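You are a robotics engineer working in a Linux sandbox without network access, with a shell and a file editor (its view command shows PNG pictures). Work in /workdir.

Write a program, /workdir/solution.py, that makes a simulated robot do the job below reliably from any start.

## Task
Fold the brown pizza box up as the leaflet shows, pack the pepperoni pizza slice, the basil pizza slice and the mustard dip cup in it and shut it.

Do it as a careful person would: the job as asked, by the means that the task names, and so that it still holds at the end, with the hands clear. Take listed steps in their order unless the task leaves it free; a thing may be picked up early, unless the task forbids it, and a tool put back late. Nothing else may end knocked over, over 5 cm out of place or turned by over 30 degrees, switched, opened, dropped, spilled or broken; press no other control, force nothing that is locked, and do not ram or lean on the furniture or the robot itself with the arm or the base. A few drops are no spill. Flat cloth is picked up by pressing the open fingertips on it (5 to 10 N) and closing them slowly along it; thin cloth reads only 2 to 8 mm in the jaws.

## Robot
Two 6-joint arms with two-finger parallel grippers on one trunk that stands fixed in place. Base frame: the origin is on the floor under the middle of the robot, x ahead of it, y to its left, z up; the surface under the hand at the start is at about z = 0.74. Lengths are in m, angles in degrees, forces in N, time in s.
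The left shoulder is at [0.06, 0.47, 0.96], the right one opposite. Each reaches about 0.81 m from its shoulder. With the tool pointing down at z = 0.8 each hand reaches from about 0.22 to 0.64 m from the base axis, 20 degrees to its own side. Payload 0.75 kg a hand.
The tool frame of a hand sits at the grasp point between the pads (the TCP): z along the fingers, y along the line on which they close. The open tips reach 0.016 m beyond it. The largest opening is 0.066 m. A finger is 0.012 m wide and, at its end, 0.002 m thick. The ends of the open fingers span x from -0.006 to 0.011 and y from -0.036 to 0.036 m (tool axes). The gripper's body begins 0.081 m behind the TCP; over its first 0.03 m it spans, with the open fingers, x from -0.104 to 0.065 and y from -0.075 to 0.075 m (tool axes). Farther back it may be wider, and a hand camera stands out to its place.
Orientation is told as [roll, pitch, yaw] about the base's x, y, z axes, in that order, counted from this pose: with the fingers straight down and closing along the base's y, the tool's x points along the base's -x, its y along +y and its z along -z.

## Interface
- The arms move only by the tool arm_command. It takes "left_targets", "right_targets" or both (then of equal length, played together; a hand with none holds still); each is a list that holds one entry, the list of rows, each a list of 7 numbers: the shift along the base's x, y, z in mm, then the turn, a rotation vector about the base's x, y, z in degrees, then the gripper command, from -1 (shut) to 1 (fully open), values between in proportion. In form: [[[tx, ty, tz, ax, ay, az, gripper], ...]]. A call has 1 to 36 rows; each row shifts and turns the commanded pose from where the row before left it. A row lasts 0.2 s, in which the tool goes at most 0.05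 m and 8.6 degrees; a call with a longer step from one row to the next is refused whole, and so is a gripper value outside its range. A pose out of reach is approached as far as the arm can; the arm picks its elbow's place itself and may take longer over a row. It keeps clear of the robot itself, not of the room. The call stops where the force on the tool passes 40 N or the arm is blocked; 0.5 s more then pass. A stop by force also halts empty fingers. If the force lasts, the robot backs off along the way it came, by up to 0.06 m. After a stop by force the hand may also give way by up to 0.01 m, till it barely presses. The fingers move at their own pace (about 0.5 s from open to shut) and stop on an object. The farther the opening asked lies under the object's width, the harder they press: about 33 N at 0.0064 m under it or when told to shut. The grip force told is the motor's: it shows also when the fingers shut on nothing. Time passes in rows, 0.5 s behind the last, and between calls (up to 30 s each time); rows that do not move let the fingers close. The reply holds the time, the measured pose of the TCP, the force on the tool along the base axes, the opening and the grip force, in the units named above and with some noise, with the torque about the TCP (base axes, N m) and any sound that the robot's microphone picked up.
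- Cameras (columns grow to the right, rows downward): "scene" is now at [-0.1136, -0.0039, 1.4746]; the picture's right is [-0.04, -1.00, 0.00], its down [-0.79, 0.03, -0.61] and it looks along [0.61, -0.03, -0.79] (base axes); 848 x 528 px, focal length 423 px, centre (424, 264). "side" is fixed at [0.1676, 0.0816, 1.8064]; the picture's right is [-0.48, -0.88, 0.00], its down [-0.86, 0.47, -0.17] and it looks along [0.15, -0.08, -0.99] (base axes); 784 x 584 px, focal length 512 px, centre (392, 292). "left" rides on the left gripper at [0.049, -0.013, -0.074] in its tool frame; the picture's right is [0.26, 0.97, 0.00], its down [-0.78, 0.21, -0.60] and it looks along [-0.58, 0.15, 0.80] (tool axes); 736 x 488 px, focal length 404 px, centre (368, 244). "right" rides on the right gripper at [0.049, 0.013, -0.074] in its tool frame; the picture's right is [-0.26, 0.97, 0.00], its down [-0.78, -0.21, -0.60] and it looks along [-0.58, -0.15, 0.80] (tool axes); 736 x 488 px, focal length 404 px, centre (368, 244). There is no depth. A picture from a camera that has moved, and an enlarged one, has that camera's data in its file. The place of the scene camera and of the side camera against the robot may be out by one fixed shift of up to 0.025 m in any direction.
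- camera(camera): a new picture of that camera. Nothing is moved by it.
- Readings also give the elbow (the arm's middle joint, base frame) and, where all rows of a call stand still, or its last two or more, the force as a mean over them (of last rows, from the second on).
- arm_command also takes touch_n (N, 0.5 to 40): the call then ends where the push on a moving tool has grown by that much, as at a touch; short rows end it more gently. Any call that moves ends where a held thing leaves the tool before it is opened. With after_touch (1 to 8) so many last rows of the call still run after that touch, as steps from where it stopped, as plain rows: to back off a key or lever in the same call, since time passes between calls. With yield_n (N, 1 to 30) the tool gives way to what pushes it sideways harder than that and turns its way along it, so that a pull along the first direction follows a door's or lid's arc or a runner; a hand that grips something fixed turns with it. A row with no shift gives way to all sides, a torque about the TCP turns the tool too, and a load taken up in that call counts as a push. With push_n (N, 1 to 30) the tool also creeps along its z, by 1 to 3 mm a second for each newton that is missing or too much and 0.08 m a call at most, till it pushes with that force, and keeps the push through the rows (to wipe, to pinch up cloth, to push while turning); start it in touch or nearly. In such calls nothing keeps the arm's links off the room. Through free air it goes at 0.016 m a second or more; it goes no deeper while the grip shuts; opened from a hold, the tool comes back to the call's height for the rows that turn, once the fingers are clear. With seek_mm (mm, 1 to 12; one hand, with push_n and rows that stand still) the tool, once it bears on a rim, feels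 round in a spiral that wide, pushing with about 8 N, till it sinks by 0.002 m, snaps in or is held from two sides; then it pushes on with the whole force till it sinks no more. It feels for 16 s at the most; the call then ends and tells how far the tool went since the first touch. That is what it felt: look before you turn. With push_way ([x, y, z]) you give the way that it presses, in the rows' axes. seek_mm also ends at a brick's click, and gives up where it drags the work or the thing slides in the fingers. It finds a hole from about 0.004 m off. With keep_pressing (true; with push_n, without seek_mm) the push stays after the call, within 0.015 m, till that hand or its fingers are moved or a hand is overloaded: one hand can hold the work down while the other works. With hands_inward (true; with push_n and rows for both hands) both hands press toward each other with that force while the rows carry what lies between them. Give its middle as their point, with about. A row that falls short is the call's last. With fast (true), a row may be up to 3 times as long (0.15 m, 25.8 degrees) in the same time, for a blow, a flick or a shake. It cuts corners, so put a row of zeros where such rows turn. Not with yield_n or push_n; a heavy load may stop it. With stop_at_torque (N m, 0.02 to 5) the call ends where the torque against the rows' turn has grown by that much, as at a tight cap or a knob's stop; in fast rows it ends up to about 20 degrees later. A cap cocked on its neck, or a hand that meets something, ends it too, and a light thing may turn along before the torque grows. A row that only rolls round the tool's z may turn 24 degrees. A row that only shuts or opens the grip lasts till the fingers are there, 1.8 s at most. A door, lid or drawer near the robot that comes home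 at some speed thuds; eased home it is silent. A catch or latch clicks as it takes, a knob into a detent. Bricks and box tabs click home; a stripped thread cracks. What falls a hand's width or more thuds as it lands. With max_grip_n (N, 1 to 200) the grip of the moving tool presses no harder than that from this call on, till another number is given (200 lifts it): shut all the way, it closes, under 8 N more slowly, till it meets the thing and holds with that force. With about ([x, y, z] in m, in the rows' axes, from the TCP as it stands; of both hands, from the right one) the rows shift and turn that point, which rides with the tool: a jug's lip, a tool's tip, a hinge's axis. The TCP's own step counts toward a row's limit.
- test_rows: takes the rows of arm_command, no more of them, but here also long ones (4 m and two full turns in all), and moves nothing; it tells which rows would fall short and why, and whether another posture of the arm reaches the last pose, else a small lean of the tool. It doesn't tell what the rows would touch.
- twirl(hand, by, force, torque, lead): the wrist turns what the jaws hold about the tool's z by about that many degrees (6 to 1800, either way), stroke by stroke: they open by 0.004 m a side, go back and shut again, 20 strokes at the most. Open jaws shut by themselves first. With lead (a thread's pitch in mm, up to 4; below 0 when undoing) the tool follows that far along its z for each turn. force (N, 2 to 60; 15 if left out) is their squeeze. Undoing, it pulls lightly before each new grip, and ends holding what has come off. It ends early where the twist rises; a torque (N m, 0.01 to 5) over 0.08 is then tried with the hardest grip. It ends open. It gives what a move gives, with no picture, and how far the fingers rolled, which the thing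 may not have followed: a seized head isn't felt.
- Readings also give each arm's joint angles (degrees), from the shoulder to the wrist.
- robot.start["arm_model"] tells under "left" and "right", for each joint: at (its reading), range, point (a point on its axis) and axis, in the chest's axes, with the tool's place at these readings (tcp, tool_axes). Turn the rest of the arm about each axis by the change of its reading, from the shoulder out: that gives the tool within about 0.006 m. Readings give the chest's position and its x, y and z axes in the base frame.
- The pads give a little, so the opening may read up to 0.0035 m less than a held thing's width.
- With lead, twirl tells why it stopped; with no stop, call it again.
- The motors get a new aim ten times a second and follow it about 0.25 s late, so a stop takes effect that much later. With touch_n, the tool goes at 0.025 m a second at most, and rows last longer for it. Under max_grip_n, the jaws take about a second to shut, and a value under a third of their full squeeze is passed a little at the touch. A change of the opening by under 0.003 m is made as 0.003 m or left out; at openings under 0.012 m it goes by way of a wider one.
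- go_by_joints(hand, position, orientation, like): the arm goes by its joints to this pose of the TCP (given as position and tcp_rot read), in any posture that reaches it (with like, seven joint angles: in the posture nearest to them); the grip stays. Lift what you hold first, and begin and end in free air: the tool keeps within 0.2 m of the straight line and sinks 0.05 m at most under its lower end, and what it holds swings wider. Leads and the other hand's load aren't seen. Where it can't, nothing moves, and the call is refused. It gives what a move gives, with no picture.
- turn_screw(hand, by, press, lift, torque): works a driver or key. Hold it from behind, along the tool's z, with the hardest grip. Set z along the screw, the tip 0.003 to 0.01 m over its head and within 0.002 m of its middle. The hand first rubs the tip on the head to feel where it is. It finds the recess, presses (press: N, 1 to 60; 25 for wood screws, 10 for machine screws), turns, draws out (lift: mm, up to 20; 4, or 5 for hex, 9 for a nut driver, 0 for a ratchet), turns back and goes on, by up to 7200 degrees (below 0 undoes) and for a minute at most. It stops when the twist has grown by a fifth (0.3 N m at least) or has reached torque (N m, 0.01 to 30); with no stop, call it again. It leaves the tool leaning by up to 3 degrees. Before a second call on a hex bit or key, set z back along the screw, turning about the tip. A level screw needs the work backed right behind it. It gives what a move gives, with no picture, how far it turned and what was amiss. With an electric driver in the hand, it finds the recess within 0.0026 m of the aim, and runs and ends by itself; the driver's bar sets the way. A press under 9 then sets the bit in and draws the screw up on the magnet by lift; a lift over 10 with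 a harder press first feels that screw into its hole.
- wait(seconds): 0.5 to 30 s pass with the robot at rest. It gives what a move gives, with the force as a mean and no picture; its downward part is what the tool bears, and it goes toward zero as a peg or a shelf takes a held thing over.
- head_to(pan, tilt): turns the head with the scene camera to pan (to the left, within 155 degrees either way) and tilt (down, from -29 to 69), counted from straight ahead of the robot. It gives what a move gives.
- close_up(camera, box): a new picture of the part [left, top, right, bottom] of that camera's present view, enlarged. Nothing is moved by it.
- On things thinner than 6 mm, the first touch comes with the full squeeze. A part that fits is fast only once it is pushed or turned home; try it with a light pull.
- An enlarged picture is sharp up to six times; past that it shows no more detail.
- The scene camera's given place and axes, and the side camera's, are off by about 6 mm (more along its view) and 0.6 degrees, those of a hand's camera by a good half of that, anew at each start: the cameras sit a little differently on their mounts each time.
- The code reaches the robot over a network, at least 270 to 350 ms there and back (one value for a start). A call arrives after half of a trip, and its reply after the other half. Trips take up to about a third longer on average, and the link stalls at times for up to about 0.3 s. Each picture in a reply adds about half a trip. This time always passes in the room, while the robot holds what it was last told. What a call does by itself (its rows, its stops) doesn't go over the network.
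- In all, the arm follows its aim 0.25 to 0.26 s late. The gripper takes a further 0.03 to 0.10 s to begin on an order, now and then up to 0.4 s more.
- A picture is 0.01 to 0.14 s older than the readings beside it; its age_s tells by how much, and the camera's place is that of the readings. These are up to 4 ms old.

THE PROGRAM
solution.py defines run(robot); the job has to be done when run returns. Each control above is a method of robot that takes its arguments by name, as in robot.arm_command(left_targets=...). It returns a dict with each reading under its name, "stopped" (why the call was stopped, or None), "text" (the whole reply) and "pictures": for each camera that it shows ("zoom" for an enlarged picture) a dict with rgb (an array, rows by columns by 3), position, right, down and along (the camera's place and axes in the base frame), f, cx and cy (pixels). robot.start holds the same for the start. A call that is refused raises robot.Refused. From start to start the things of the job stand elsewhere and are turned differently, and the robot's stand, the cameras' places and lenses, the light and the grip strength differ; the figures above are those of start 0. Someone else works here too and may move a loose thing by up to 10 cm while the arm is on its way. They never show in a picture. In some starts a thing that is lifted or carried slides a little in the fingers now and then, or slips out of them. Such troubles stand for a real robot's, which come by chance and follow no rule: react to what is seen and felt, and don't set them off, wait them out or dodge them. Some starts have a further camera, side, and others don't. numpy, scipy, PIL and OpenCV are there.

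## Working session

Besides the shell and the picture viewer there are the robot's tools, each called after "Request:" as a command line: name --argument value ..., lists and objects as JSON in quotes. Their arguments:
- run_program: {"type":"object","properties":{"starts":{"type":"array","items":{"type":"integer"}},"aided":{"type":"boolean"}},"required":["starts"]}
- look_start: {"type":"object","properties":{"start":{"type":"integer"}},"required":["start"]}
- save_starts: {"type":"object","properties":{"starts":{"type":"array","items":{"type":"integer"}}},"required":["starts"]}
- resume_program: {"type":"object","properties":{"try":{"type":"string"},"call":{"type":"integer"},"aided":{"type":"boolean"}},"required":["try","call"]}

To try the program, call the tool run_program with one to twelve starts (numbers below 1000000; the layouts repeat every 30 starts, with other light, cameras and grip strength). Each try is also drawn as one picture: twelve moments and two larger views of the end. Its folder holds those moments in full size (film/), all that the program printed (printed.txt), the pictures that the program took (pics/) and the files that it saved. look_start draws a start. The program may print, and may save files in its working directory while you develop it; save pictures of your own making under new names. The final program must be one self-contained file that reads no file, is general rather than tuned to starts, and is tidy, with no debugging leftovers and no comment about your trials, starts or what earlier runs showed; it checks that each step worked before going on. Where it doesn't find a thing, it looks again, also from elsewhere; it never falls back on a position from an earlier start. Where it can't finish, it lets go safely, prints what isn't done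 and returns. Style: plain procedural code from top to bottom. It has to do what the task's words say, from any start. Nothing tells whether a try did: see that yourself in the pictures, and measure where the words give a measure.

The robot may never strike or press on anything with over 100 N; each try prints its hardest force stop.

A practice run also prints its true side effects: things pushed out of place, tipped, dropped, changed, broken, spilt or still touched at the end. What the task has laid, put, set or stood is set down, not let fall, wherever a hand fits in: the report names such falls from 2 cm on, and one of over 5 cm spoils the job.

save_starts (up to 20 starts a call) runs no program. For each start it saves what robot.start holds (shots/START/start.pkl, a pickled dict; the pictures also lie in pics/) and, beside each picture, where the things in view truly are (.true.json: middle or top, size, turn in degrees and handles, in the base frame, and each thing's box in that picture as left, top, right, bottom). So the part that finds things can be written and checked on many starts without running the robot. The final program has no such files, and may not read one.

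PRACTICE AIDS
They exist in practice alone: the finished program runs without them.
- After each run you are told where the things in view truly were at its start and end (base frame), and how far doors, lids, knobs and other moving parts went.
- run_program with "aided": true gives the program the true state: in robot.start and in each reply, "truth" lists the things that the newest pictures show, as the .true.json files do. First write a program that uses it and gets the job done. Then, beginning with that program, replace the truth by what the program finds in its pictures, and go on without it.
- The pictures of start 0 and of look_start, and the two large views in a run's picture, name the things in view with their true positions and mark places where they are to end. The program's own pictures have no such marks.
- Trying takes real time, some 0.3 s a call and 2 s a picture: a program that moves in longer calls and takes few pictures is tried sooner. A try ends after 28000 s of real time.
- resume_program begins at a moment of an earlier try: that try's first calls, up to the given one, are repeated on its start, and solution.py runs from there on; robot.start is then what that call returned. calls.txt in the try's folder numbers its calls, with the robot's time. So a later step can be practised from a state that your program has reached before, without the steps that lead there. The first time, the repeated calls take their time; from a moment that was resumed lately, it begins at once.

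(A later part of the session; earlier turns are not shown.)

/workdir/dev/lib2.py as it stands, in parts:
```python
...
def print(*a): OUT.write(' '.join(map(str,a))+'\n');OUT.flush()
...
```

```bash
cd /workdir; cat dev/e15.py; cat dev/e16.py; cat dev/dry.py; cat dev/cal0.py; cat dev/mkres.py dev/th.py o
```

```text
def E(a): return -Y*cd(a)+Z*sd(a)
def chain(b,l):
    c1=np.array([0,-99,1.5])+48*E(b);return c1,c1+188*E(b+l)
def lidnow(dry=(41,16,80)):
    cam('scene');f=S['fresh'];reframe();f=f+S['fresh'];b,l,fl=[S['T'][n]['now'] for n in('back wall','lid','lid flap')]
    if 'dry' in S: return dry
    if 'lid' not in f and 'lid flap' in f:
        o,B=S['B'];d=B.T@(np.array(S['T']['lid flap']['pivot'])*1000-o)-chain(b,l)[0];l=np.degrees(np.arctan2(d[2],-d[1]))-b
    print('lid',b,round(l),fl,[n in f for n in('back wall','lid','lid flap')]);return b,l,fl
def both(tag,h): cam('scene');f=S['fresh'];cam('side');S['fresh']+=f;show(tag,h)
def flap(h,top=130):
    b,l,f=lidnow((41,16,0))
    def G(b,l,f,ga,g=0): return W(chain(b,l)[1]+17*E(b+l+f),-E(b+l+f)*cd(ga)+X*sd(ga),E(b+l+f+90),g=g)
    def path(*K): return [G(*(np.array(a)+(np.array(b)-a)*t)) for a,b in zip(K,K[1:]) for t in np.linspace(0,1,int(np.abs(np.array(b)-a).sum()/9)+2)[1:]]
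    tw=path((b,l,f,5),(b,l,60,20),(24,6,top,25));bk=path((24,6,top,25),(44,18,70,25))
    ws=branch(h,[G(b,l,f,5)]+tw+bk)
    go(**{h:[by(ws[0],70*E(b+l),g=60),dict(ws[0],g=60,step=15)]},free=True)
    go(**{h:dict(ws[0],n=3)},kw=dict(max_grip_n=200));look('pinched',h)
    go(**{h:ws[1:-len(bk)]},turn=8.4);both('twisted',h);note(S['robot'].wait(seconds=8))
    go(**{h:ws[-len(bk):]+[dict(ws[-1],g=50,n=2),by(ws[-1],50*E(132),g=50),by(ws[0],110*E(b+l)+40*Z,g=66)]},turn=8.4,free=True);both('rest',h)
def wing(h,sx,top=150):
    b,l,f=lidnow();e,n=E(b+l),E(b+l+90);u=sx*X;H=chain(b,l)[0]+89.5*u
    def rad(a): return u*cd(a)+n*sd(a)
    def G(a): ga=np.interp(a,[50,130],[0,35]);return W(H+159*e+28*rad(a),-e*cd(ga)-rad(a)*sd(ga),rad(a+90),g=0)
    ws=branch(h,[G(a) for a in np.linspace(0,top,21)])
    go(**{h:[by(ws[0],110*e,g=46),by(ws[0],30*e,g=46),dict(ws[0],g=46,step=15)]},free=True)
    go(**{h:dict(ws[0],n=3)},kw=dict(max_grip_n=200));look('pinched',h)
    go(**{h:ws[1:17]},turn=8.4);both('120',h)
    go(**{h:ws[17:19]},turn=8.4);both('135',h)
    go(**{h:ws[19:]},turn=8.4);both('top',h);zoom('scene',H+140*e,120);note(S['robot'].wait(seconds=10));both('held',h)
    go(**{h:ws[:11:-1]+[dict(ws[12],g=24,n=2),by(ws[12],100*e+15*n,g=24)]},turn=8.4,free=True);both('rest',h)
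def run(robot):
    init(robot);restore();cam('scene');reframe();S.update(hold='left',N=17)
    go(left=dict(F=[0,0,-17]))
    wing('right',1);print('=== wing',len(LOG)-1+S['n0'])
    wing('right',-1);print('=== wing',len(LOG)-1+S['n0'])
    flap('right');print('=== flap',len(LOG)-1+S['n0'])
    cam('scene');zoom('scene',[0,-80,80],250)
    dump()
def E(a): return -Y*cd(a)+Z*sd(a)
def chain(b,l):
    c1=np.array([0,-99,1.5])+48*E(b);return c1,c1+188*E(b+l)
def lidnow(dry=(41,16,80)):
    cam('scene');f=S['fresh'];reframe();f=f+S['fresh'];b,l,fl=[S['T'][n]['now'] for n in('back wall','lid','lid flap')]
    if 'dry' in S: return dry
    if 'lid' not in f and 'lid flap' in f:
        o,B=S['B'];d=B.T@(np.array(S['T']['lid flap']['pivot'])*1000-o)-chain(b,l)[0];l=np.degrees(np.arctan2(d[2],-d[1]))-b
    print('lid',b,round(l),fl,[n in f for n in('back wall','lid','lid flap')]);return b,l,fl
def both(tag,h): cam('scene');f=S['fresh'];cam('side');S['fresh']+=f;show(tag,h)
def shut(h,o):
    b,l,f=lidnow((32,16,74))
    v=W([0,103,30],lean(0,42),Y,f=-1,g=4)
    go(**{o:[by(v,[0,25,90]),by(v,[0,15,0]),by(v,[0,0,0],step=5)]},free=True);both('anchor',o)
    def P(b,l,s,k=0,F=0,g=66):
        t=np.interp(b+l,[110,150],[50,34]);return W(chain(b,l)[0]+s*E(b+l)-(k+2)*E(b+l+90),lean(0,-t),Y,f=1,g=g,F=F*E(b+l+90))
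    w=P(b,l,175,28);go(**{h:[by(w,[0,-60,60]),by(w,[0,-20,0]),w]},free=True)
    go(**{h:[P(b,l,172,8),P(b+12,l+4,165),P(b+26,l+7,140),P(72,26,100),P(82,28,70),P(90,33,55,0,1),P(90,45,50,0,2)]},step=12);both('45',h)
    go(**{h:[P(90,55,48,0,2.5),P(90,63,48,0,3),P(90,63,48,0,3,52)]},n=3);both('63',h);zoom('scene',[0,0,50],170)
    def Q(l,s,t=33,k=0,F=(0,0)): 
        e,n=E(90+l),E(180+l);return W(chain(90,l)[0]+s*e-(k+2)*n,n*cd(t)-e*sd(t),Y,f=-1,g=44,F=[0,*F])
    go(**{o:[by(v,[0,30,0]),by(v,[0,45,130]),Q(63,166,k=45)]},free=True)
    go(**{o:[Q(63,166,k=5),Q(68,166),Q(75,166,F=(0,-1))]},step=10);both('75',o)
    go(**{o:[Q(75,155,F=(-2,-1)),Q(75,146,F=(-4,-1))]},n=3);both('tuck',o);zoom('scene',[0,0,50],170)
    go(**{o:[Q(78,146,F=(-4,-1))]},n=3);both('78',o)
    go(**{o:[Q(81,146,F=(-4,-1.5))]},n=3);both('81',o);zoom('scene',[0,0,50],170)
    go(**{o:[Q(82,153,20,F=(-1,-2)),Q(84,156,5,F=(0,-2))]},n=3);both('84',o)
    go(**{o:[Q(90,156,-5,F=(0,-2)),Q(92,156,-8,F=(0,-4))]},n=3);both('home',o);zoom('scene',[0,0,50],170)
    note(S['robot'].wait(seconds=12))
    go(**{h:[dict(F=[0,0,0],n=2),dict(d=[0,-15,10],step=5),dict(d=[0,-60,80])]},free=True);both('right off',h)
    go(**{o:[dict(F=[0,0,0],n=2),dict(d=[0,0,20],step=4),dict(d=[0,100,80])]},free=True);both('left off',o);zoom('scene',[0,0,50],170)
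    note(S['robot'].wait(seconds=10));both('later',o)
def run(robot):
    init(robot);restore();cam('scene');reframe();S.update(hold='left',N=17)
    let('left',90)
    shut('right','left')
    dump()
import sys,pickle,json,glob,os,numpy as np
from scipy.spatial import cKDTree
sys.path.insert(0,'/workdir');n=int(sys.argv[1]) if len(sys.argv)>1 else 0
st=pickle.load(open(f'/workdir/shots/{n}/start.pkl','rb'));T={}
for f in glob.glob(f'/workdir/shots/{n}/pics/*.true.json'):
    for t in json.load(open(f))['things']: T[t['name']]=t
for k in ('left side','right side','lid','front wall','inner wall','wall top','back wall'): T.setdefault('brown pizza box '+k,dict(name='brown pizza box '+k,now=0,axis=[1,0,0]))
st['truth']=list(T.values());os.chdir('/tmp')
import solution as s
def grid(x,y,z,d=8): return np.array(np.meshgrid(*[np.linspace(a,b,int((b-a)/d)+2) for a,b in(x,y,z)])).reshape(3,-1).T
def hand(g):
    P=[grid((-22,22),(-79,79),(-101,-75)),grid((45,65),(-20,20),(-85,-65)),grid((-110,0),(-25,25),(-140,-88)),grid((-28,28),(-30,30),(-215,-100))]
    for b in range(0,90,6):
        c=min(b,66);q=grid((-3.5-.42*c,8.5+.325*c),(g/2+.08*b,g/2+2+.445*min(b,55)),(16-b,16-b));P+=[q,q*[1,-1,1]]
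    return np.vstack(P)
def cloud(h,q,g):
    p,R=s.true_pose(h,q);P=s.fk(h,q)[2];t=np.linspace(0,1,25)[:,None]
    fo=np.vstack([P[2]+t*(P[4]-P[2])+d for d in np.r_[np.eye(3),-np.eye(3)]*22]);return np.vstack([p+hand(g)@R.T,fo])
class Fake:
    start=st
    def __init__(me): me.r={k:v for k,v in st.items() if k!='pictures'};me.r['text']='';me.Q={'left':[],'right':[]};me.n=0;me.rows=0
    def arm_command(me,**k):
        r=me.r=dict(me.r);me.n+=1;tr=s.S['trace']
        if not tr: return r
        1;best=(1e9,0);low=1e9
        for i in range(max(map(len,tr.values()))):
            a,b=[cloud(h,*tr[h][min(i,len(tr[h])-1)]) for h in tr];best=min(best,(cKDTree(a).query(b,distance_upper_bound=60)[0].min(),i));low=min(low,*[np.where((c[:,0]<178)&(c[:,2]<835),0,c[:,2]).min() for c in(a,b)])
        if best[0]<15 or low<733: s.print('HIT call',me.n,'gap %.0f row %d'%best,'low %.0f'%low,*[s.I(s.tip(h,s.S[h]['q'])) for h in tr])
        for h in('left','right'):
            if h+'_targets' in k:
                me.rows+=len(k[h+'_targets'][0])
                for w in k[h+'_targets'][0]: assert np.linalg.norm(w[:3])<50 and np.linalg.norm(w[3:6])<8.6,w
                q=s.S[h]['q'];p,R=s.fk(h,q)[:2];me.Q[h]+=[a for a,g in tr[h]]
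                r[h+'_position']=p/1000;r[h+'_tcp_rot']=s.Rot.from_matrix(R@s.R0).as_euler('xyz',degrees=True);r[h+'_joint angles']=np.insert(q,2,0);r[h+'_grip_width']=s.S[h]['g']/1000
        return r
    def camera(me,**k): me.n+=1;return {'truth':st['truth'],'pictures':st['pictures']}
    close_up=camera
    def wait(me,**k): me.n+=1;return me.r
if len(sys.argv)>3: T["brown pizza box"].update(centre=[int(sys.argv[2])/1000,int(sys.argv[3])/1000,.741])
f=Fake();s.S['trace']={};s.S['dry']=1;s.run(f)
for l in open('/tmp/out.txt'):
    if 'REACH' in l or 'HIT' in l: print(l,end='')
for h in f.Q:
    if f.Q[h]: print(h,np.min(f.Q[h],0),np.max(f.Q[h],0))
print(f.n,'calls',f.rows,'rows')
import sys,pickle,json,glob,cv2,numpy as np
from scipy.spatial.transform import Rotation as Rot
from scipy.ndimage import map_coordinates,gaussian_filter
np.set_printoptions(suppress=True,precision=2,linewidth=200)
half=[(0,-199.7),(35,-199.7),(37,-203),(67,-203),(69,-199.7),(88.5,-199.7),(91,-153.7),(91,-147.5),(97.3,-147.5),(97.3,-155.5),(130,-155.5),(140,-135.5),(140,-96),(142,-96),(142,96),(140,96),(140,131.5),(130,151),(97.3,151),(97.3,147),(90,147),(90,154),(96,155.5),(103,160),(110,167),(120,180),(129,197),(129,313),(90,328),(90,335),(84.5,335),(73,374.5),(0,374.5)]
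out=np.array(half+[(-x,y) for x,y in half[::-1][1:-1]])/1000
def samples(step=.004):
    P=[];N=[]
    for a,b in zip(out,np.roll(out,-1,0)):
        L=np.linalg.norm(b-a)
        if L<.009: continue
        n=max(1,int((L-.004)/step))
        for t in np.linspace(.003/L,1-.003/L,n): P.append(a+t*(b-a));N.append([(b-a)[1]/L,-(b-a)[0]/L])
    return np.array(P),np.array(N)
P2,N2=samples()
def fitcam(im,c,Rb,pb,dbg=None):
    im=gaussian_filter(im.astype('f4'),(1,1,0));r,g,b=im[...,2],im[...,1],im[...,0]
    q=(r-b)/(r+b+10);lum=im.sum(2)
    Rc=np.array([c['right'],c['down'],c['along']]).T;Rc=Rot.from_matrix(Rc).as_matrix();pc=np.array(c['position']);H,W=q.shape
    def pr(X,Rc,pc):
        d=(X-pc)@Rc;return np.c_[c['f']*d[:,0]/d[:,2]+c['cx']-.5,c['f']*d[:,1]/d[:,2]+c['cy']-.5],d[:,2]
    N=np.c_[N2,0*N2[:,0]]@Rb.T
    X=np.c_[P2,0*P2[:,0]]@Rb.T+pb
    R,p=Rc.copy(),pc.copy()
    for w in(50,40,25,15,8,5,4,4):
        facing=((p-X)*N).sum(1)>0
        Xe=X+np.c_[0*facing,0*facing,np.where(facing,-.0013,.0013)]
        T=np.cross([0,0,1],N)
        u,z=pr(Xe,R,p);u2,_=pr(Xe+T*.001,R,p);t=u2-u;t/=np.linalg.norm(t,axis=1)[:,None];n=np.c_[t[:,1],-t[:,0]]
        n*=np.sign(((pr(Xe+N*.001,R,p)[0]-u)*n).sum(1))[:,None]
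        ss=np.arange(-w-4,w+4.1,.5);U=u[:,None]+ss[None,:,None]*n[:,None]
        Q=map_coordinates(q,[U[...,1],U[...,0]],order=1,cval=np.nan)
        ins,ou=Q[:,:-16],Q[:,16:]
        sc=np.nan_to_num(Q[:,6:-10]-Q[:,10:-6])*((ins>.13)&(ou<-.09))
        k=sc.argmax(1);ok=(sc.max(1)>.06)&(z>.02)
        tg=u+n*ss[8:-8][k][:,None]
        if ok.sum()<20: return None
        for it in range(4):
            def res(x): return ((pr(Xe,Rot.from_rotvec(x[3:]).as_matrix()@R,p+x[:3])[0]-tg)*n).sum(1)[ok]
            r0=res(np.zeros(6));J=np.array([(res(e*1e-5)-r0)/1e-5 for e in np.eye(6)]).T
            wt=1/(1+(r0/(w/4))**2);A=J.T@(J*wt[:,None]);pri=np.diag([1/.02**2]*3+[1/.1**2]*3)*(w/4)**2
            x=-np.linalg.solve(A+pri,J.T@(r0*wt));p=p+x[:3];R=Rot.from_rotvec(x[3:]).as_matrix()@R
    if dbg:
        o=im.astype('u1').copy()
        for a,k in zip(pr(Xe,R,p)[0],ok):
            if abs(a).max()<2000: cv2.circle(o,tuple(np.round(a).astype(int)),1,(0,255,0) if k else (0,0,255),-1)
        cv2.imwrite(dbg,o)
    return R,p,Rc,pc,ok.sum(),np.sqrt(np.mean(r0**2)),np.linalg.inv(A+pri)
if __name__=='__main__':
    d=sys.argv[1];L=pickle.load(open(d+'/log.pkl','rb'));T={}
    for l in L:
        for t in l[1].get('truth',[]): T[t['name']]=t
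    v=np.array(T['brown pizza box lid flap']['pivot'])-T['brown pizza box inner wall']['pivot'];v/=np.linalg.norm(v)
    Rb=np.array([[v[1],-v[0],0],v,[0,0,1]]).T;pb=np.array(T['brown pizza box']['centre']);pb[2]=.7414
    res=[];fs=[f for f in sorted(glob.glob(d+'/pics/*.png')) if '/000_' not in f];F=dict(zip([i for i,l in enumerate(L) if l[2] and i],fs))
    for i,l in enumerate(L):
        if l[0]!='cal': continue
        h=list(l[2])[0];f=fitcam(cv2.imread(F[i]),l[2][h],Rb,pb,f'/tmp/c{i:03d}.png')
        if f is None: print(i,'fail');continue
        R,p,Rc,pc,n,e,C=f;rd=l[1] if h+'_position' in l[1] else L[i-1][1]
        tcp=np.array(rd[h+'_position']);dR=R@Rc.T;tt=p+dR@(tcp-pc)
        print(i,h,n,'%.2f'%e,'dTCP',(tt-tcp)*1000,'rot',Rot.from_matrix(dR).as_rotvec(degrees=True),'sd',np.sqrt(np.trace(C[:3,:3])).round(4)*1000,'q',np.round(rd[h+'_joint angles']))
        res.append((h,rd,R,p,Rc,pc,C,n,e))
    pickle.dump((L[0][1],res),open(d+'/cal.pkl','wb'))
import sys,pickle,base64,glob,zlib
# mkres.py RUN CALL N0 : code that restores the motion state at that call
d=glob.glob(f'/workdir/runs/{sys.argv[1]}_*')[0];L=pickle.load(open(d+'/log.pkl','rb'));i=int(sys.argv[2])-int(sys.argv[3])
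T={}
for l in L[:i+1]:
    for t in l[1].get('truth',[]): T[t['name'].replace('brown pizza box','').strip()]=t
r=[l[1] for l in L[:i+1] if 'left_position' in l[1]][-1];r={k:v for k,v in r.items() if k not in('truth','text')}
def plain(v):
    import numpy as np
    if isinstance(v,np.ndarray): return 'np.array(%r)'%v.tolist()
    if isinstance(v,dict): return '{'+','.join('%r:%s'%(k,plain(x)) for k,x in v.items())+'}'
    if isinstance(v,tuple): return '('+','.join(map(plain,v))+',)'
    if isinstance(v,np.generic): return repr(v.item())
    return repr(v)
print('def restore():\n    S["n0"]=%s\n    if "dry" not in S: S["T"]={**%r,**S["T"]}\n    S.update(%s)'%(sys.argv[2],T,plain(L[i][3])))
import sys,pickle,glob
d=glob.glob(f'/workdir/runs/{sys.argv[1]}_*')[0];L=pickle.load(open(d+'/log.pkl','rb'));n0,a,b=map(int,sys.argv[2:5]);keys=sys.argv[5:]
for i,l in enumerate(L):
    if a<=i+n0<=b:
        T={''.join(w[0] for w in t['name'].replace('brown pizza box','').split()):t for t in l[1].get('truth',[])}
        print(i+n0,l[1].get('clock'),list(l[2]),*[f"{k}={T[k]['now']}" for k in keys if k in T])
#!/bin/bash
d=$(ls -d /workdir/runs/*/ | tail -1); cat $d/out.txt; tail -5 $d/printed.txt
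```

```bash
cd /workdir; cat dev/lay.py dev/mont.py; ls shots/0 shots/0/pics; cat shots/0/pics/*scene*.true.json | head -c 5000; python3 dev/mont.py 3 620 1 shots/{0,1,3,6,8,12}/pics/*scene.png
```

```text
import json,glob,numpy as np,cv2,sys
sys.path.insert(0,'dev')
from cal0 import out
ims=[]
for n in range(20):
    T={}
    for f in glob.glob(f'shots/{n}/pics/*.true.json'):
        for t in json.load(open(f))['things']: T[t['name']]=t
    if n==0: print([ (k,{a:b for a,b in t.items() if a!='name'}) for k,t in T.items() if not k.startswith('brown pizza box ') or k.endswith(('lid','inside'))])
    im=np.full((230,380,3),255,'u1')
    def px(p): p=np.atleast_2d(p);return np.c_[190-p[:,1]*300,250-p[:,0]*300].astype('i4')
    b=T['brown pizza box'];a=np.radians(b['yaw']);R=np.array([[np.cos(a),-np.sin(a)],[np.sin(a),np.cos(a)]])
    cv2.fillPoly(im,[px(out@R.T+b['centre'][:2])],(120,160,200));cv2.circle(im,tuple(px(b['centre'][:2])[0]),3,0,-1)
    for k,t in T.items():
        if k.startswith('brown') or 'size' not in t or 'centre' not in t: continue
        a=np.radians(t.get('yaw',0));R=np.array([[np.cos(a),-np.sin(a)],[np.sin(a),np.cos(a)]]);s=np.array(t['size'][:2])/2
        cv2.polylines(im,[px(np.array([[1,1],[1,-1],[-1,-1],[-1,1]])*s@R.T+t['centre'][:2])],1,(0,0,200),1)
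    for y in(-.47,.47): cv2.circle(im,tuple(px([.06,y])[0]),int(.598*300),(200,200,200),1)
    for x in (.2,.4,.6): cv2.line(im,tuple(px([x,1])[0]),tuple(px([x,-1])[0]),(220,220,220),1)
    cv2.line(im,(190,0),(190,230),(220,220,220),1)
    cv2.putText(im,str(n),(4,14),0,.5,0,1);cv2.rectangle(im,(0,0),(379,229),0,1);ims.append(im)
cv2.imwrite('/tmp/m.png',np.vstack([np.hstack(ims[i:i+4]) for i in range(0,20,4)]))
import sys,cv2,numpy as np
# mont.py cols width gain files...
c=int(sys.argv[1]);w=int(sys.argv[2]);g=float(sys.argv[3]);fs=sys.argv[4:]
ims=[]
for f in fs:
    im=cv2.imread(f);h=int(w*.66);s=min(w/im.shape[1],h/im.shape[0]);im=cv2.resize(im,None,fx=s,fy=s,interpolation=cv2.INTER_AREA)
    im=(255*(im/255.)**(1/g)).astype('u1');o=np.zeros((h,w,3),'u1');o[:im.shape[0],:im.shape[1]]=im[:h,:w]
    cv2.putText(o,f.split('/')[-1][:-4],(4,14),0,.5,(0,255,255),1);ims.append(o)
while len(ims)%c: ims.append(0*ims[0])
cv2.imwrite('/tmp/m.png',np.vstack([np.hstack(ims[i:i+c]) for i in range(0,len(ims),c)]))
shots/0:
pics
start.pkl

shots/0/pics:
000_left.json
000_left.png
000_left.true.json
000_right.json
000_right.png
000_right.true.json
000_scene.json
000_scene.png
000_scene.true.json
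000_side.json
000_side.png
000_side.true.json
{"time_s": 0.0, "things": [{"name": "brown pizza box", "centre": [0.387, 0.065, 0.741], "size": [0.188, 0.198, 0.003], "yaw": 176.0, "tilt": 0, "foot_top_z": [0.74, 0.743], "box": [330, 255, 434, 334]}, {"name": "pepperoni pizza slice", "centre": [0.351, 0.388, 0.75], "size": [0.105, 0.052, 0.02], "yaw": -86.0, "tilt": 0, "foot_top_z": [0.74, 0.76], "box": [192, 296, 252, 327]}, {"name": "brown pizza box inside", "top": [0.386, 0.063, 0.743], "size": [0.161, 0.161], "yaw": 176.0}, {"name": "basil pizza slice", "centre": [0.444, 0.413, 0.75], "size": [0.105, 0.052, 0.02], "yaw": 85.0, "tilt": 0, "foot_top_z": [0.74, 0.76], "box": [192, 262, 250, 287]}, {"name": "mustard dip cup", "centre": [0.506, -0.392, 0.754], "size": [0.052, 0.052, 0.029], "yaw": 157.0, "tilt": 0, "foot_top_z": [0.74, 0.769], "box": [578, 224, 603, 248]}, {"name": "brown pizza box right back ear", "centre": [0.259, -0.049, 0.741], "handles": [[0.262, -0.069, 0.741]], "moves": "turns", "axis": [-1.0, 0.08, 0.0], "pivot": [0.261, -0.022, 0.741], "now": 0.0, "shut_open": [90.0, 0.0], "box": [430, 335, 459, 357]}, {"name": "brown pizza box back wall", "centre": [0.377, -0.058, 0.741], "moves": "turns", "axis": [-1.0, 0.08, 0.0], "pivot": [0.379, -0.034, 0.741], "now": -0.0, "shut_open": [90.0, 0.0], "box": [432, 257, 458, 335]}, {"name": "brown pizza box right lid wing", "centre": [0.26, -0.171, 0.741], "handles": [[0.246, -0.181, 0.741]], "moves": "turns", "axis": [0.08, 1.0, 0.0], "pivot": [0.279, -0.169, 0.741], "now": 0.0, "shut_open": [90.0, 0.0], "box": [460, 332, 551, 354]}, {"name": "brown pizza box right side", "centre": [0.269, 0.074, 0.741], "moves": "turns", "axis": [0.08, 1.0, 0.0], "pivot": [0.293, 0.072, 0.741], "now": 0.0, "shut_open": [90.0, 0.0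], "box": [327, 331, 431, 357]}, {"name": "brown pizza box lid", "centre": [0.368, -0.176, 0.741], "moves": "turns", "axis": [-1.0, 0.08, 0.0], "pivot": [0.375, -0.082, 0.741], "now": 0.0, "shut_open": [90.0, 0.0], "box": [456, 259, 555, 336]}, {"name": "brown pizza box left back ear", "centre": [0.495, -0.067, 0.741], "handles": [[0.483, -0.087, 0.741]], "moves": "turns", "axis": [-1.0, 0.08, 0.0], "pivot": [0.498, -0.04, 0.741], "now": 0.0, "shut_open": [90.0, 0.0], "box": [432, 241, 458, 257]}, {"name": "brown pizza box inner wall", "centre": [0.4, 0.242, 0.741], "handles": [[0.402, 0.257, 0.741]], "moves": "turns", "axis": [1.0, -0.08, 0.0], "pivot": [0.399, 0.218, 0.741], "now": 0.0, "shut_open": [90.0, 0.0], "box": [280, 255, 320, 329]}, {"name": "brown pizza box wall top", "centre": [0.398, 0.215, 0.741], "moves": "turns", "axis": [1.0, -0.08, 0.0], "pivot": [0.398, 0.211, 0.741], "now": -0.0, "shut_open": [90.0, 0.0], "box": [303, 255, 322, 329]}, {"name": "brown pizza box front wall", "centre": [0.396, 0.188, 0.741], "moves": "turns", "axis": [1.0, -0.08, 0.0], "pivot": [0.394, 0.163, 0.741], "now": -0.0, "shut_open": [90.0, 0.0], "box": [305, 254, 344, 332]}, {"name": "brown pizza box left lid wing", "centre": [0.476, -0.188, 0.741], "handles": [[0.488, -0.199, 0.741]], "moves": "turns", "axis": [-0.08, -1.0, 0.0], "pivot": [0.457, -0.183, 0.741], "now": 0.0, "shut_open": [90.0, 0.0], "box": [459, 247, 539, 261]}, {"name": "brown pizza box lid flap", "centre": [0.359, -0.289, 0.741], "handles": [[0.358, -0.301, 0.741]], "moves": "turns", "axis": [-1.0, 0.08, 0.0], "pivot": [0.361, -0.27, 0.741], "now": 0.0, "shut_open": [90.0, 0.0], "box": [542, 263, 574, 333]}]}
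```

View /tmp/m.png

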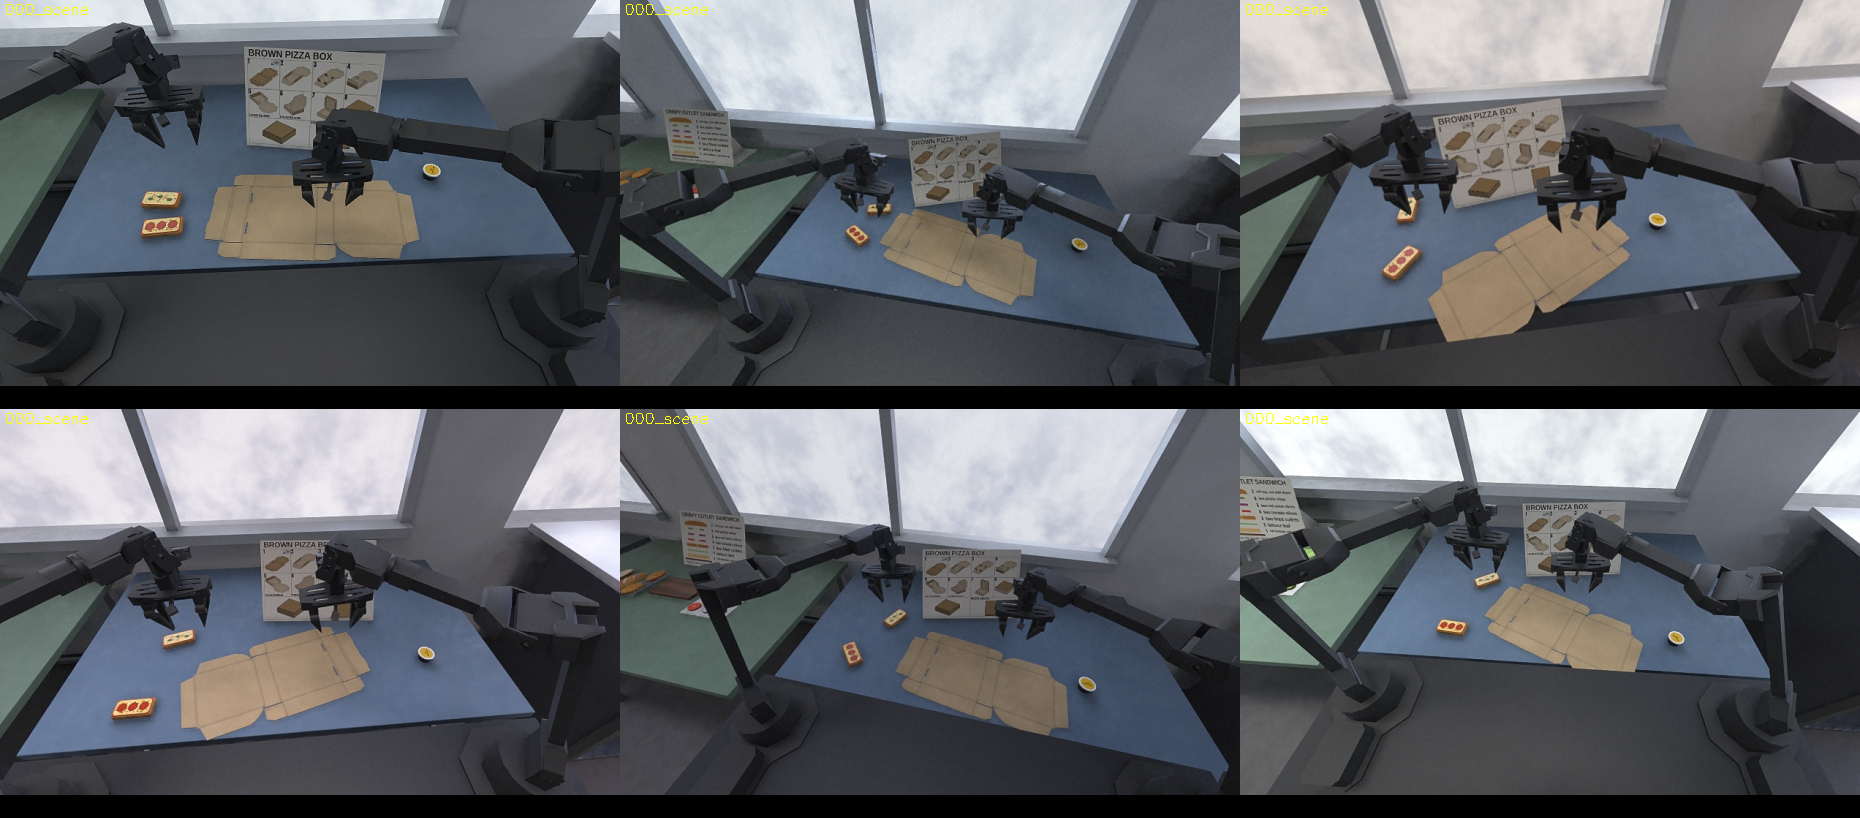

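```bash
cd /workdir; cat dev/kfit.py; grep -l "'cal'" dev/*.py; ls runs/*/cal.pkl; for r in 040 043 044 049 052; do echo $r; ls runs/${r}_start0/pics | grep -E "zoom.png|scene.png" | tr '\n' ' '; echo; done; cat runs/052_start0/pics/$(ls runs/052_start0/pics | grep zoom.json | tail -1)
```

```text
import sys,pickle,os,numpy as np
os.chdir('/tmp');sys.path.insert(0,'/workdir/dev')
import lib2 as s
np.set_printoptions(precision=2)
T=[];E=[]
for d in sys.argv[1:]:
    L=pickle.load(open(f'/workdir/runs/{d}/log.pkl','rb'))
    class R: start=dict(L[0][1])
    s.init(R)
    for tag,r,p,st in L:
        if 'left_position' not in r or not st: continue
        s.S['r']=r
        for h in st:
            if 'cmd' not in st[h]: continue
            q=s.joints(h);qc=s.ik(h,*st[h]['cmd'],q)[0];p,R,P,A=s.fk(h,q)
            tau=np.cross(A,(p-P)/1000)@r[h+'_ft_force']+A@r[h+'_torque'];T.append(-tau);E.append(qc+s.sag(h,q)-q)
T=np.array(T);E=np.array(E)
import cv2
im=np.full((600,900,3),255,'u1')
for k in range(6):
    a=np.polyfit(E[:,k],T[:,k],1);print(k,a,np.std(T[:,k]-np.polyval(a,E[:,k])),E[:,k].min(),E[:,k].max())
    for e,t in zip(E[:,k],T[:,k]): cv2.circle(im,(int(k%3*300+150+e/abs(E[:,k]).max()*140),int(k//3*300+150-t/abs(T[:,k]).max()*140)),2,(200,0,0),-1)
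cv2.imwrite('/tmp/m.png',im)
dev/cal0.py
dev/e2.py
runs/004_start0/cal.pkl
040
000_scene.png 142_zoom.png 
043
144_zoom.png 146_scene.png 176_zoom.png 188_zoom.png 193_zoom.png 208_zoom.png 
044
211_scene.png 269_scene.png 270_zoom.png 
049
293_scene.png 296_scene.png 302_scene.png 305_scene.png 308_scene.png 310_zoom.png 312_scene.png 315_scene.png 317_scene.png 323_scene.png 326_scene.png 329_scene.png 331_zoom.png 333_scene.png 336_scene.png 338_scene.png 344_scene.png 349_scene.png 351_scene.png 352_zoom.png 
052
356_scene.png 359_scene.png 362_scene.png 366_scene.png 369_scene.png 371_zoom.png 374_scene.png 377_scene.png 379_zoom.png 381_scene.png 384_scene.png 386_zoom.png 388_scene.png 391_scene.png 393_zoom.png 396_scene.png 399_scene.png 401_zoom.png 403_scene.png 
{"position": [-0.1136, -0.0039, 1.4746], "right": [-0.0422, -0.9991, 0.0], "down": [-0.7914, 0.0334, -0.6104], "along": [0.6098, -0.0258, -0.7921], "f": 2095.7, "cx": 535.6, "cy": 194.6, "age_s": 0.088}
```

```bash
cd /workdir; python3 dev/mont.py 3 640 1 $(for r in 040 043 044; do ls runs/${r}_start0/pics/*zoom.png | tail -1; done) $(ls runs/049_start0/pics/*zoom.png | tail -1) $(ls runs/052_start0/pics/*zoom.png | head -1) $(ls runs/052_start0/pics/*zoom.png | tail -1)
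```

```text
(no output)
```

View /tmp/m.png

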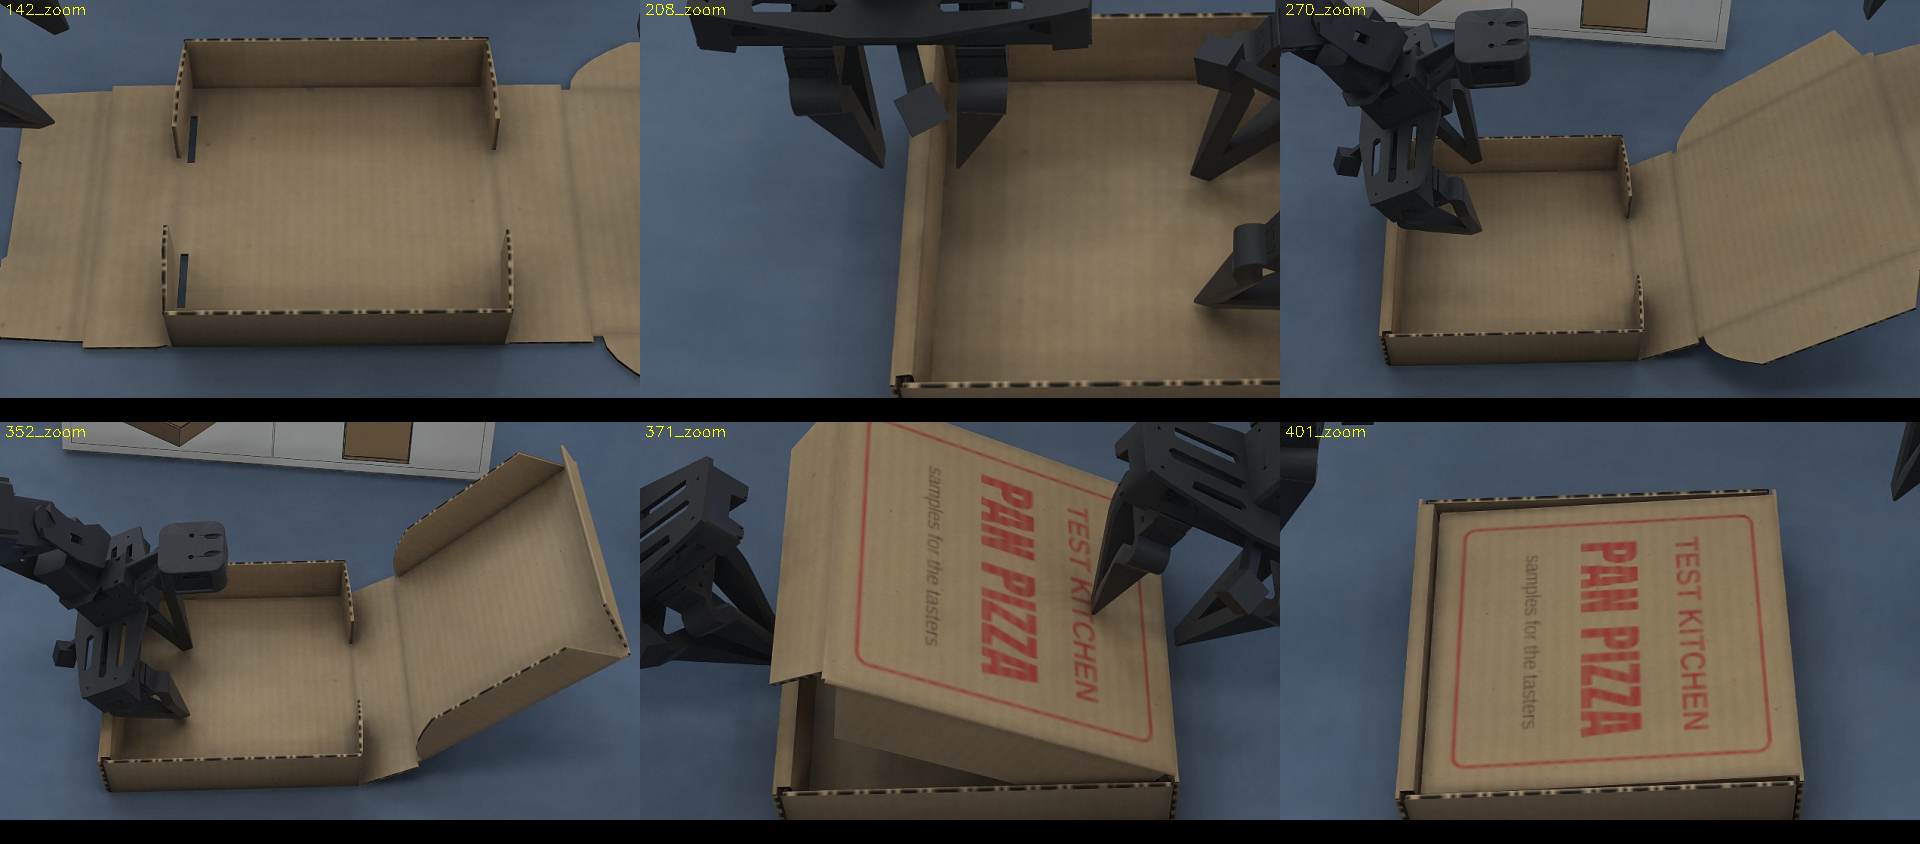

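```bash
cd /workdir; cat > dev/top.py <<'E'
import pickle,numpy as np,cv2,json,glob
ims=[]
for n in range(20):
    st=pickle.load(open(f'shots/{n}/start.pkl','rb'));c=st['pictures']['scene']
    x,y=np.meshgrid(np.arange(.95,.1,-.003),np.arange(.75,-.75,-.003),indexing='ij');d=np.dstack([x,y,0*x+.74])-c['position'];z=d@c['along']
    im=cv2.remap(c['rgb'][...,::-1].copy(),(c['f']*(d@c['right'])/z+c['cx']).astype('f4'),(c['f']*(d@c['down'])/z+c['cy']).astype('f4'),1)
    im=(255*(im/255.)**.7).astype('u1')
    for a in(.2,.3,.4,.5,.6,.7): cv2.line(im,(0,int((.95-a)/.003)),(500,int((.95-a)/.003)),(0,255,255) if a==.6 else (200,200,200),1)
    for a in(-.45,0,.45): cv2.line(im,(int((.75-a)/.003),0),(int((.75-a)/.003),300),(200,200,200),1)
    cv2.putText(im,str(n),(4,20),0,.7,(0,0,255),2);ims.append(im)
    T={}
    for f in glob.glob(f'shots/{n}/pics/*.true.json'):
        for t in json.load(open(f))['things']: T[t['name']]=t
    print(n,T['brown pizza box']['foot_top_z'],[k for k in T if 'pizza' not in k and 'dip' not in k][:3],np.round(st['chest position'],3),c['rgb'].shape,round(c['f']),st['pictures']['left']['rgb'].shape,round(st['pictures']['left']['f']))
cv2.imwrite('/tmp/m.png',np.vstack([np.hstack(ims[i:i+4]) for i in range(0,20,4)]))
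E
python3 dev/top.py
```

```text
0 [0.74, 0.743] [] [-0.   -0.    0.96] (528, 848, 3) 423 (488, 736, 3) 404
1 [0.74, 0.743] [] [ 0.   -0.    0.96] (528, 848, 3) 315 (488, 736, 3) 404
2 [0.74, 0.743] [] [ 0.   -0.    0.96] (528, 848, 3) 411 (488, 736, 3) 404
3 [0.74, 0.743] [] [0.   0.   0.96] (528, 848, 3) 430 (488, 736, 3) 404
4 [0.74, 0.743] [] [-0.   -0.    0.96] (528, 848, 3) 375 (488, 736, 3) 404
5 [0.74, 0.743] [] [ 0.   -0.    0.96] (528, 848, 3) 332 (488, 736, 3) 404
6 [0.74, 0.743] [] [ 0.   -0.    0.96] (528, 848, 3) 374 (488, 736, 3) 404
7 [0.74, 0.743] [] [-0.   -0.    0.96] (528, 848, 3) 428 (488, 736, 3) 404
8 [0.74, 0.743] [] [ 0.   -0.    0.96] (528, 848, 3) 324 (488, 736, 3) 404
9 [0.74, 0.743] [] [0.   0.   0.96] (528, 848, 3) 356 (488, 736, 3) 404
10 [0.74, 0.743] [] [-0.   -0.    0.96] (528, 848, 3) 399 (488, 736, 3) 404
11 [0.74, 0.743] [] [-0.   -0.    0.96] (528, 848, 3) 399 (488, 736, 3) 404
12 [0.74, 0.743] [] [-0.   -0.    0.96] (528, 848, 3) 325 (488, 736, 3) 404
13 [0.74, 0.743] [] [0.   0.   0.96] (528, 848, 3) 394 (488, 736, 3) 404
14 [0.74, 0.743] [] [-0.   -0.    0.96] (528, 848, 3) 361 (488, 736, 3) 404
15 [0.74, 0.743] [] [-0.    0.    0.96] (528, 848, 3) 369 (488, 736, 3) 404
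16 [0.74, 0.743] [] [-0.   -0.    0.96] (528, 848, 3) 367 (488, 736, 3) 404
17 [0.74, 0.743] [] [0.   0.   0.96] (528, 848, 3) 426 (488, 736, 3) 404
18 [0.74, 0.743] [] [-0.   -0.    0.96] (528, 848, 3) 354 (488, 736, 3) 404
19 [0.74, 0.743] [] [-0.    0.    0.96] (528, 848, 3) 339 (488, 736, 3) 404
```

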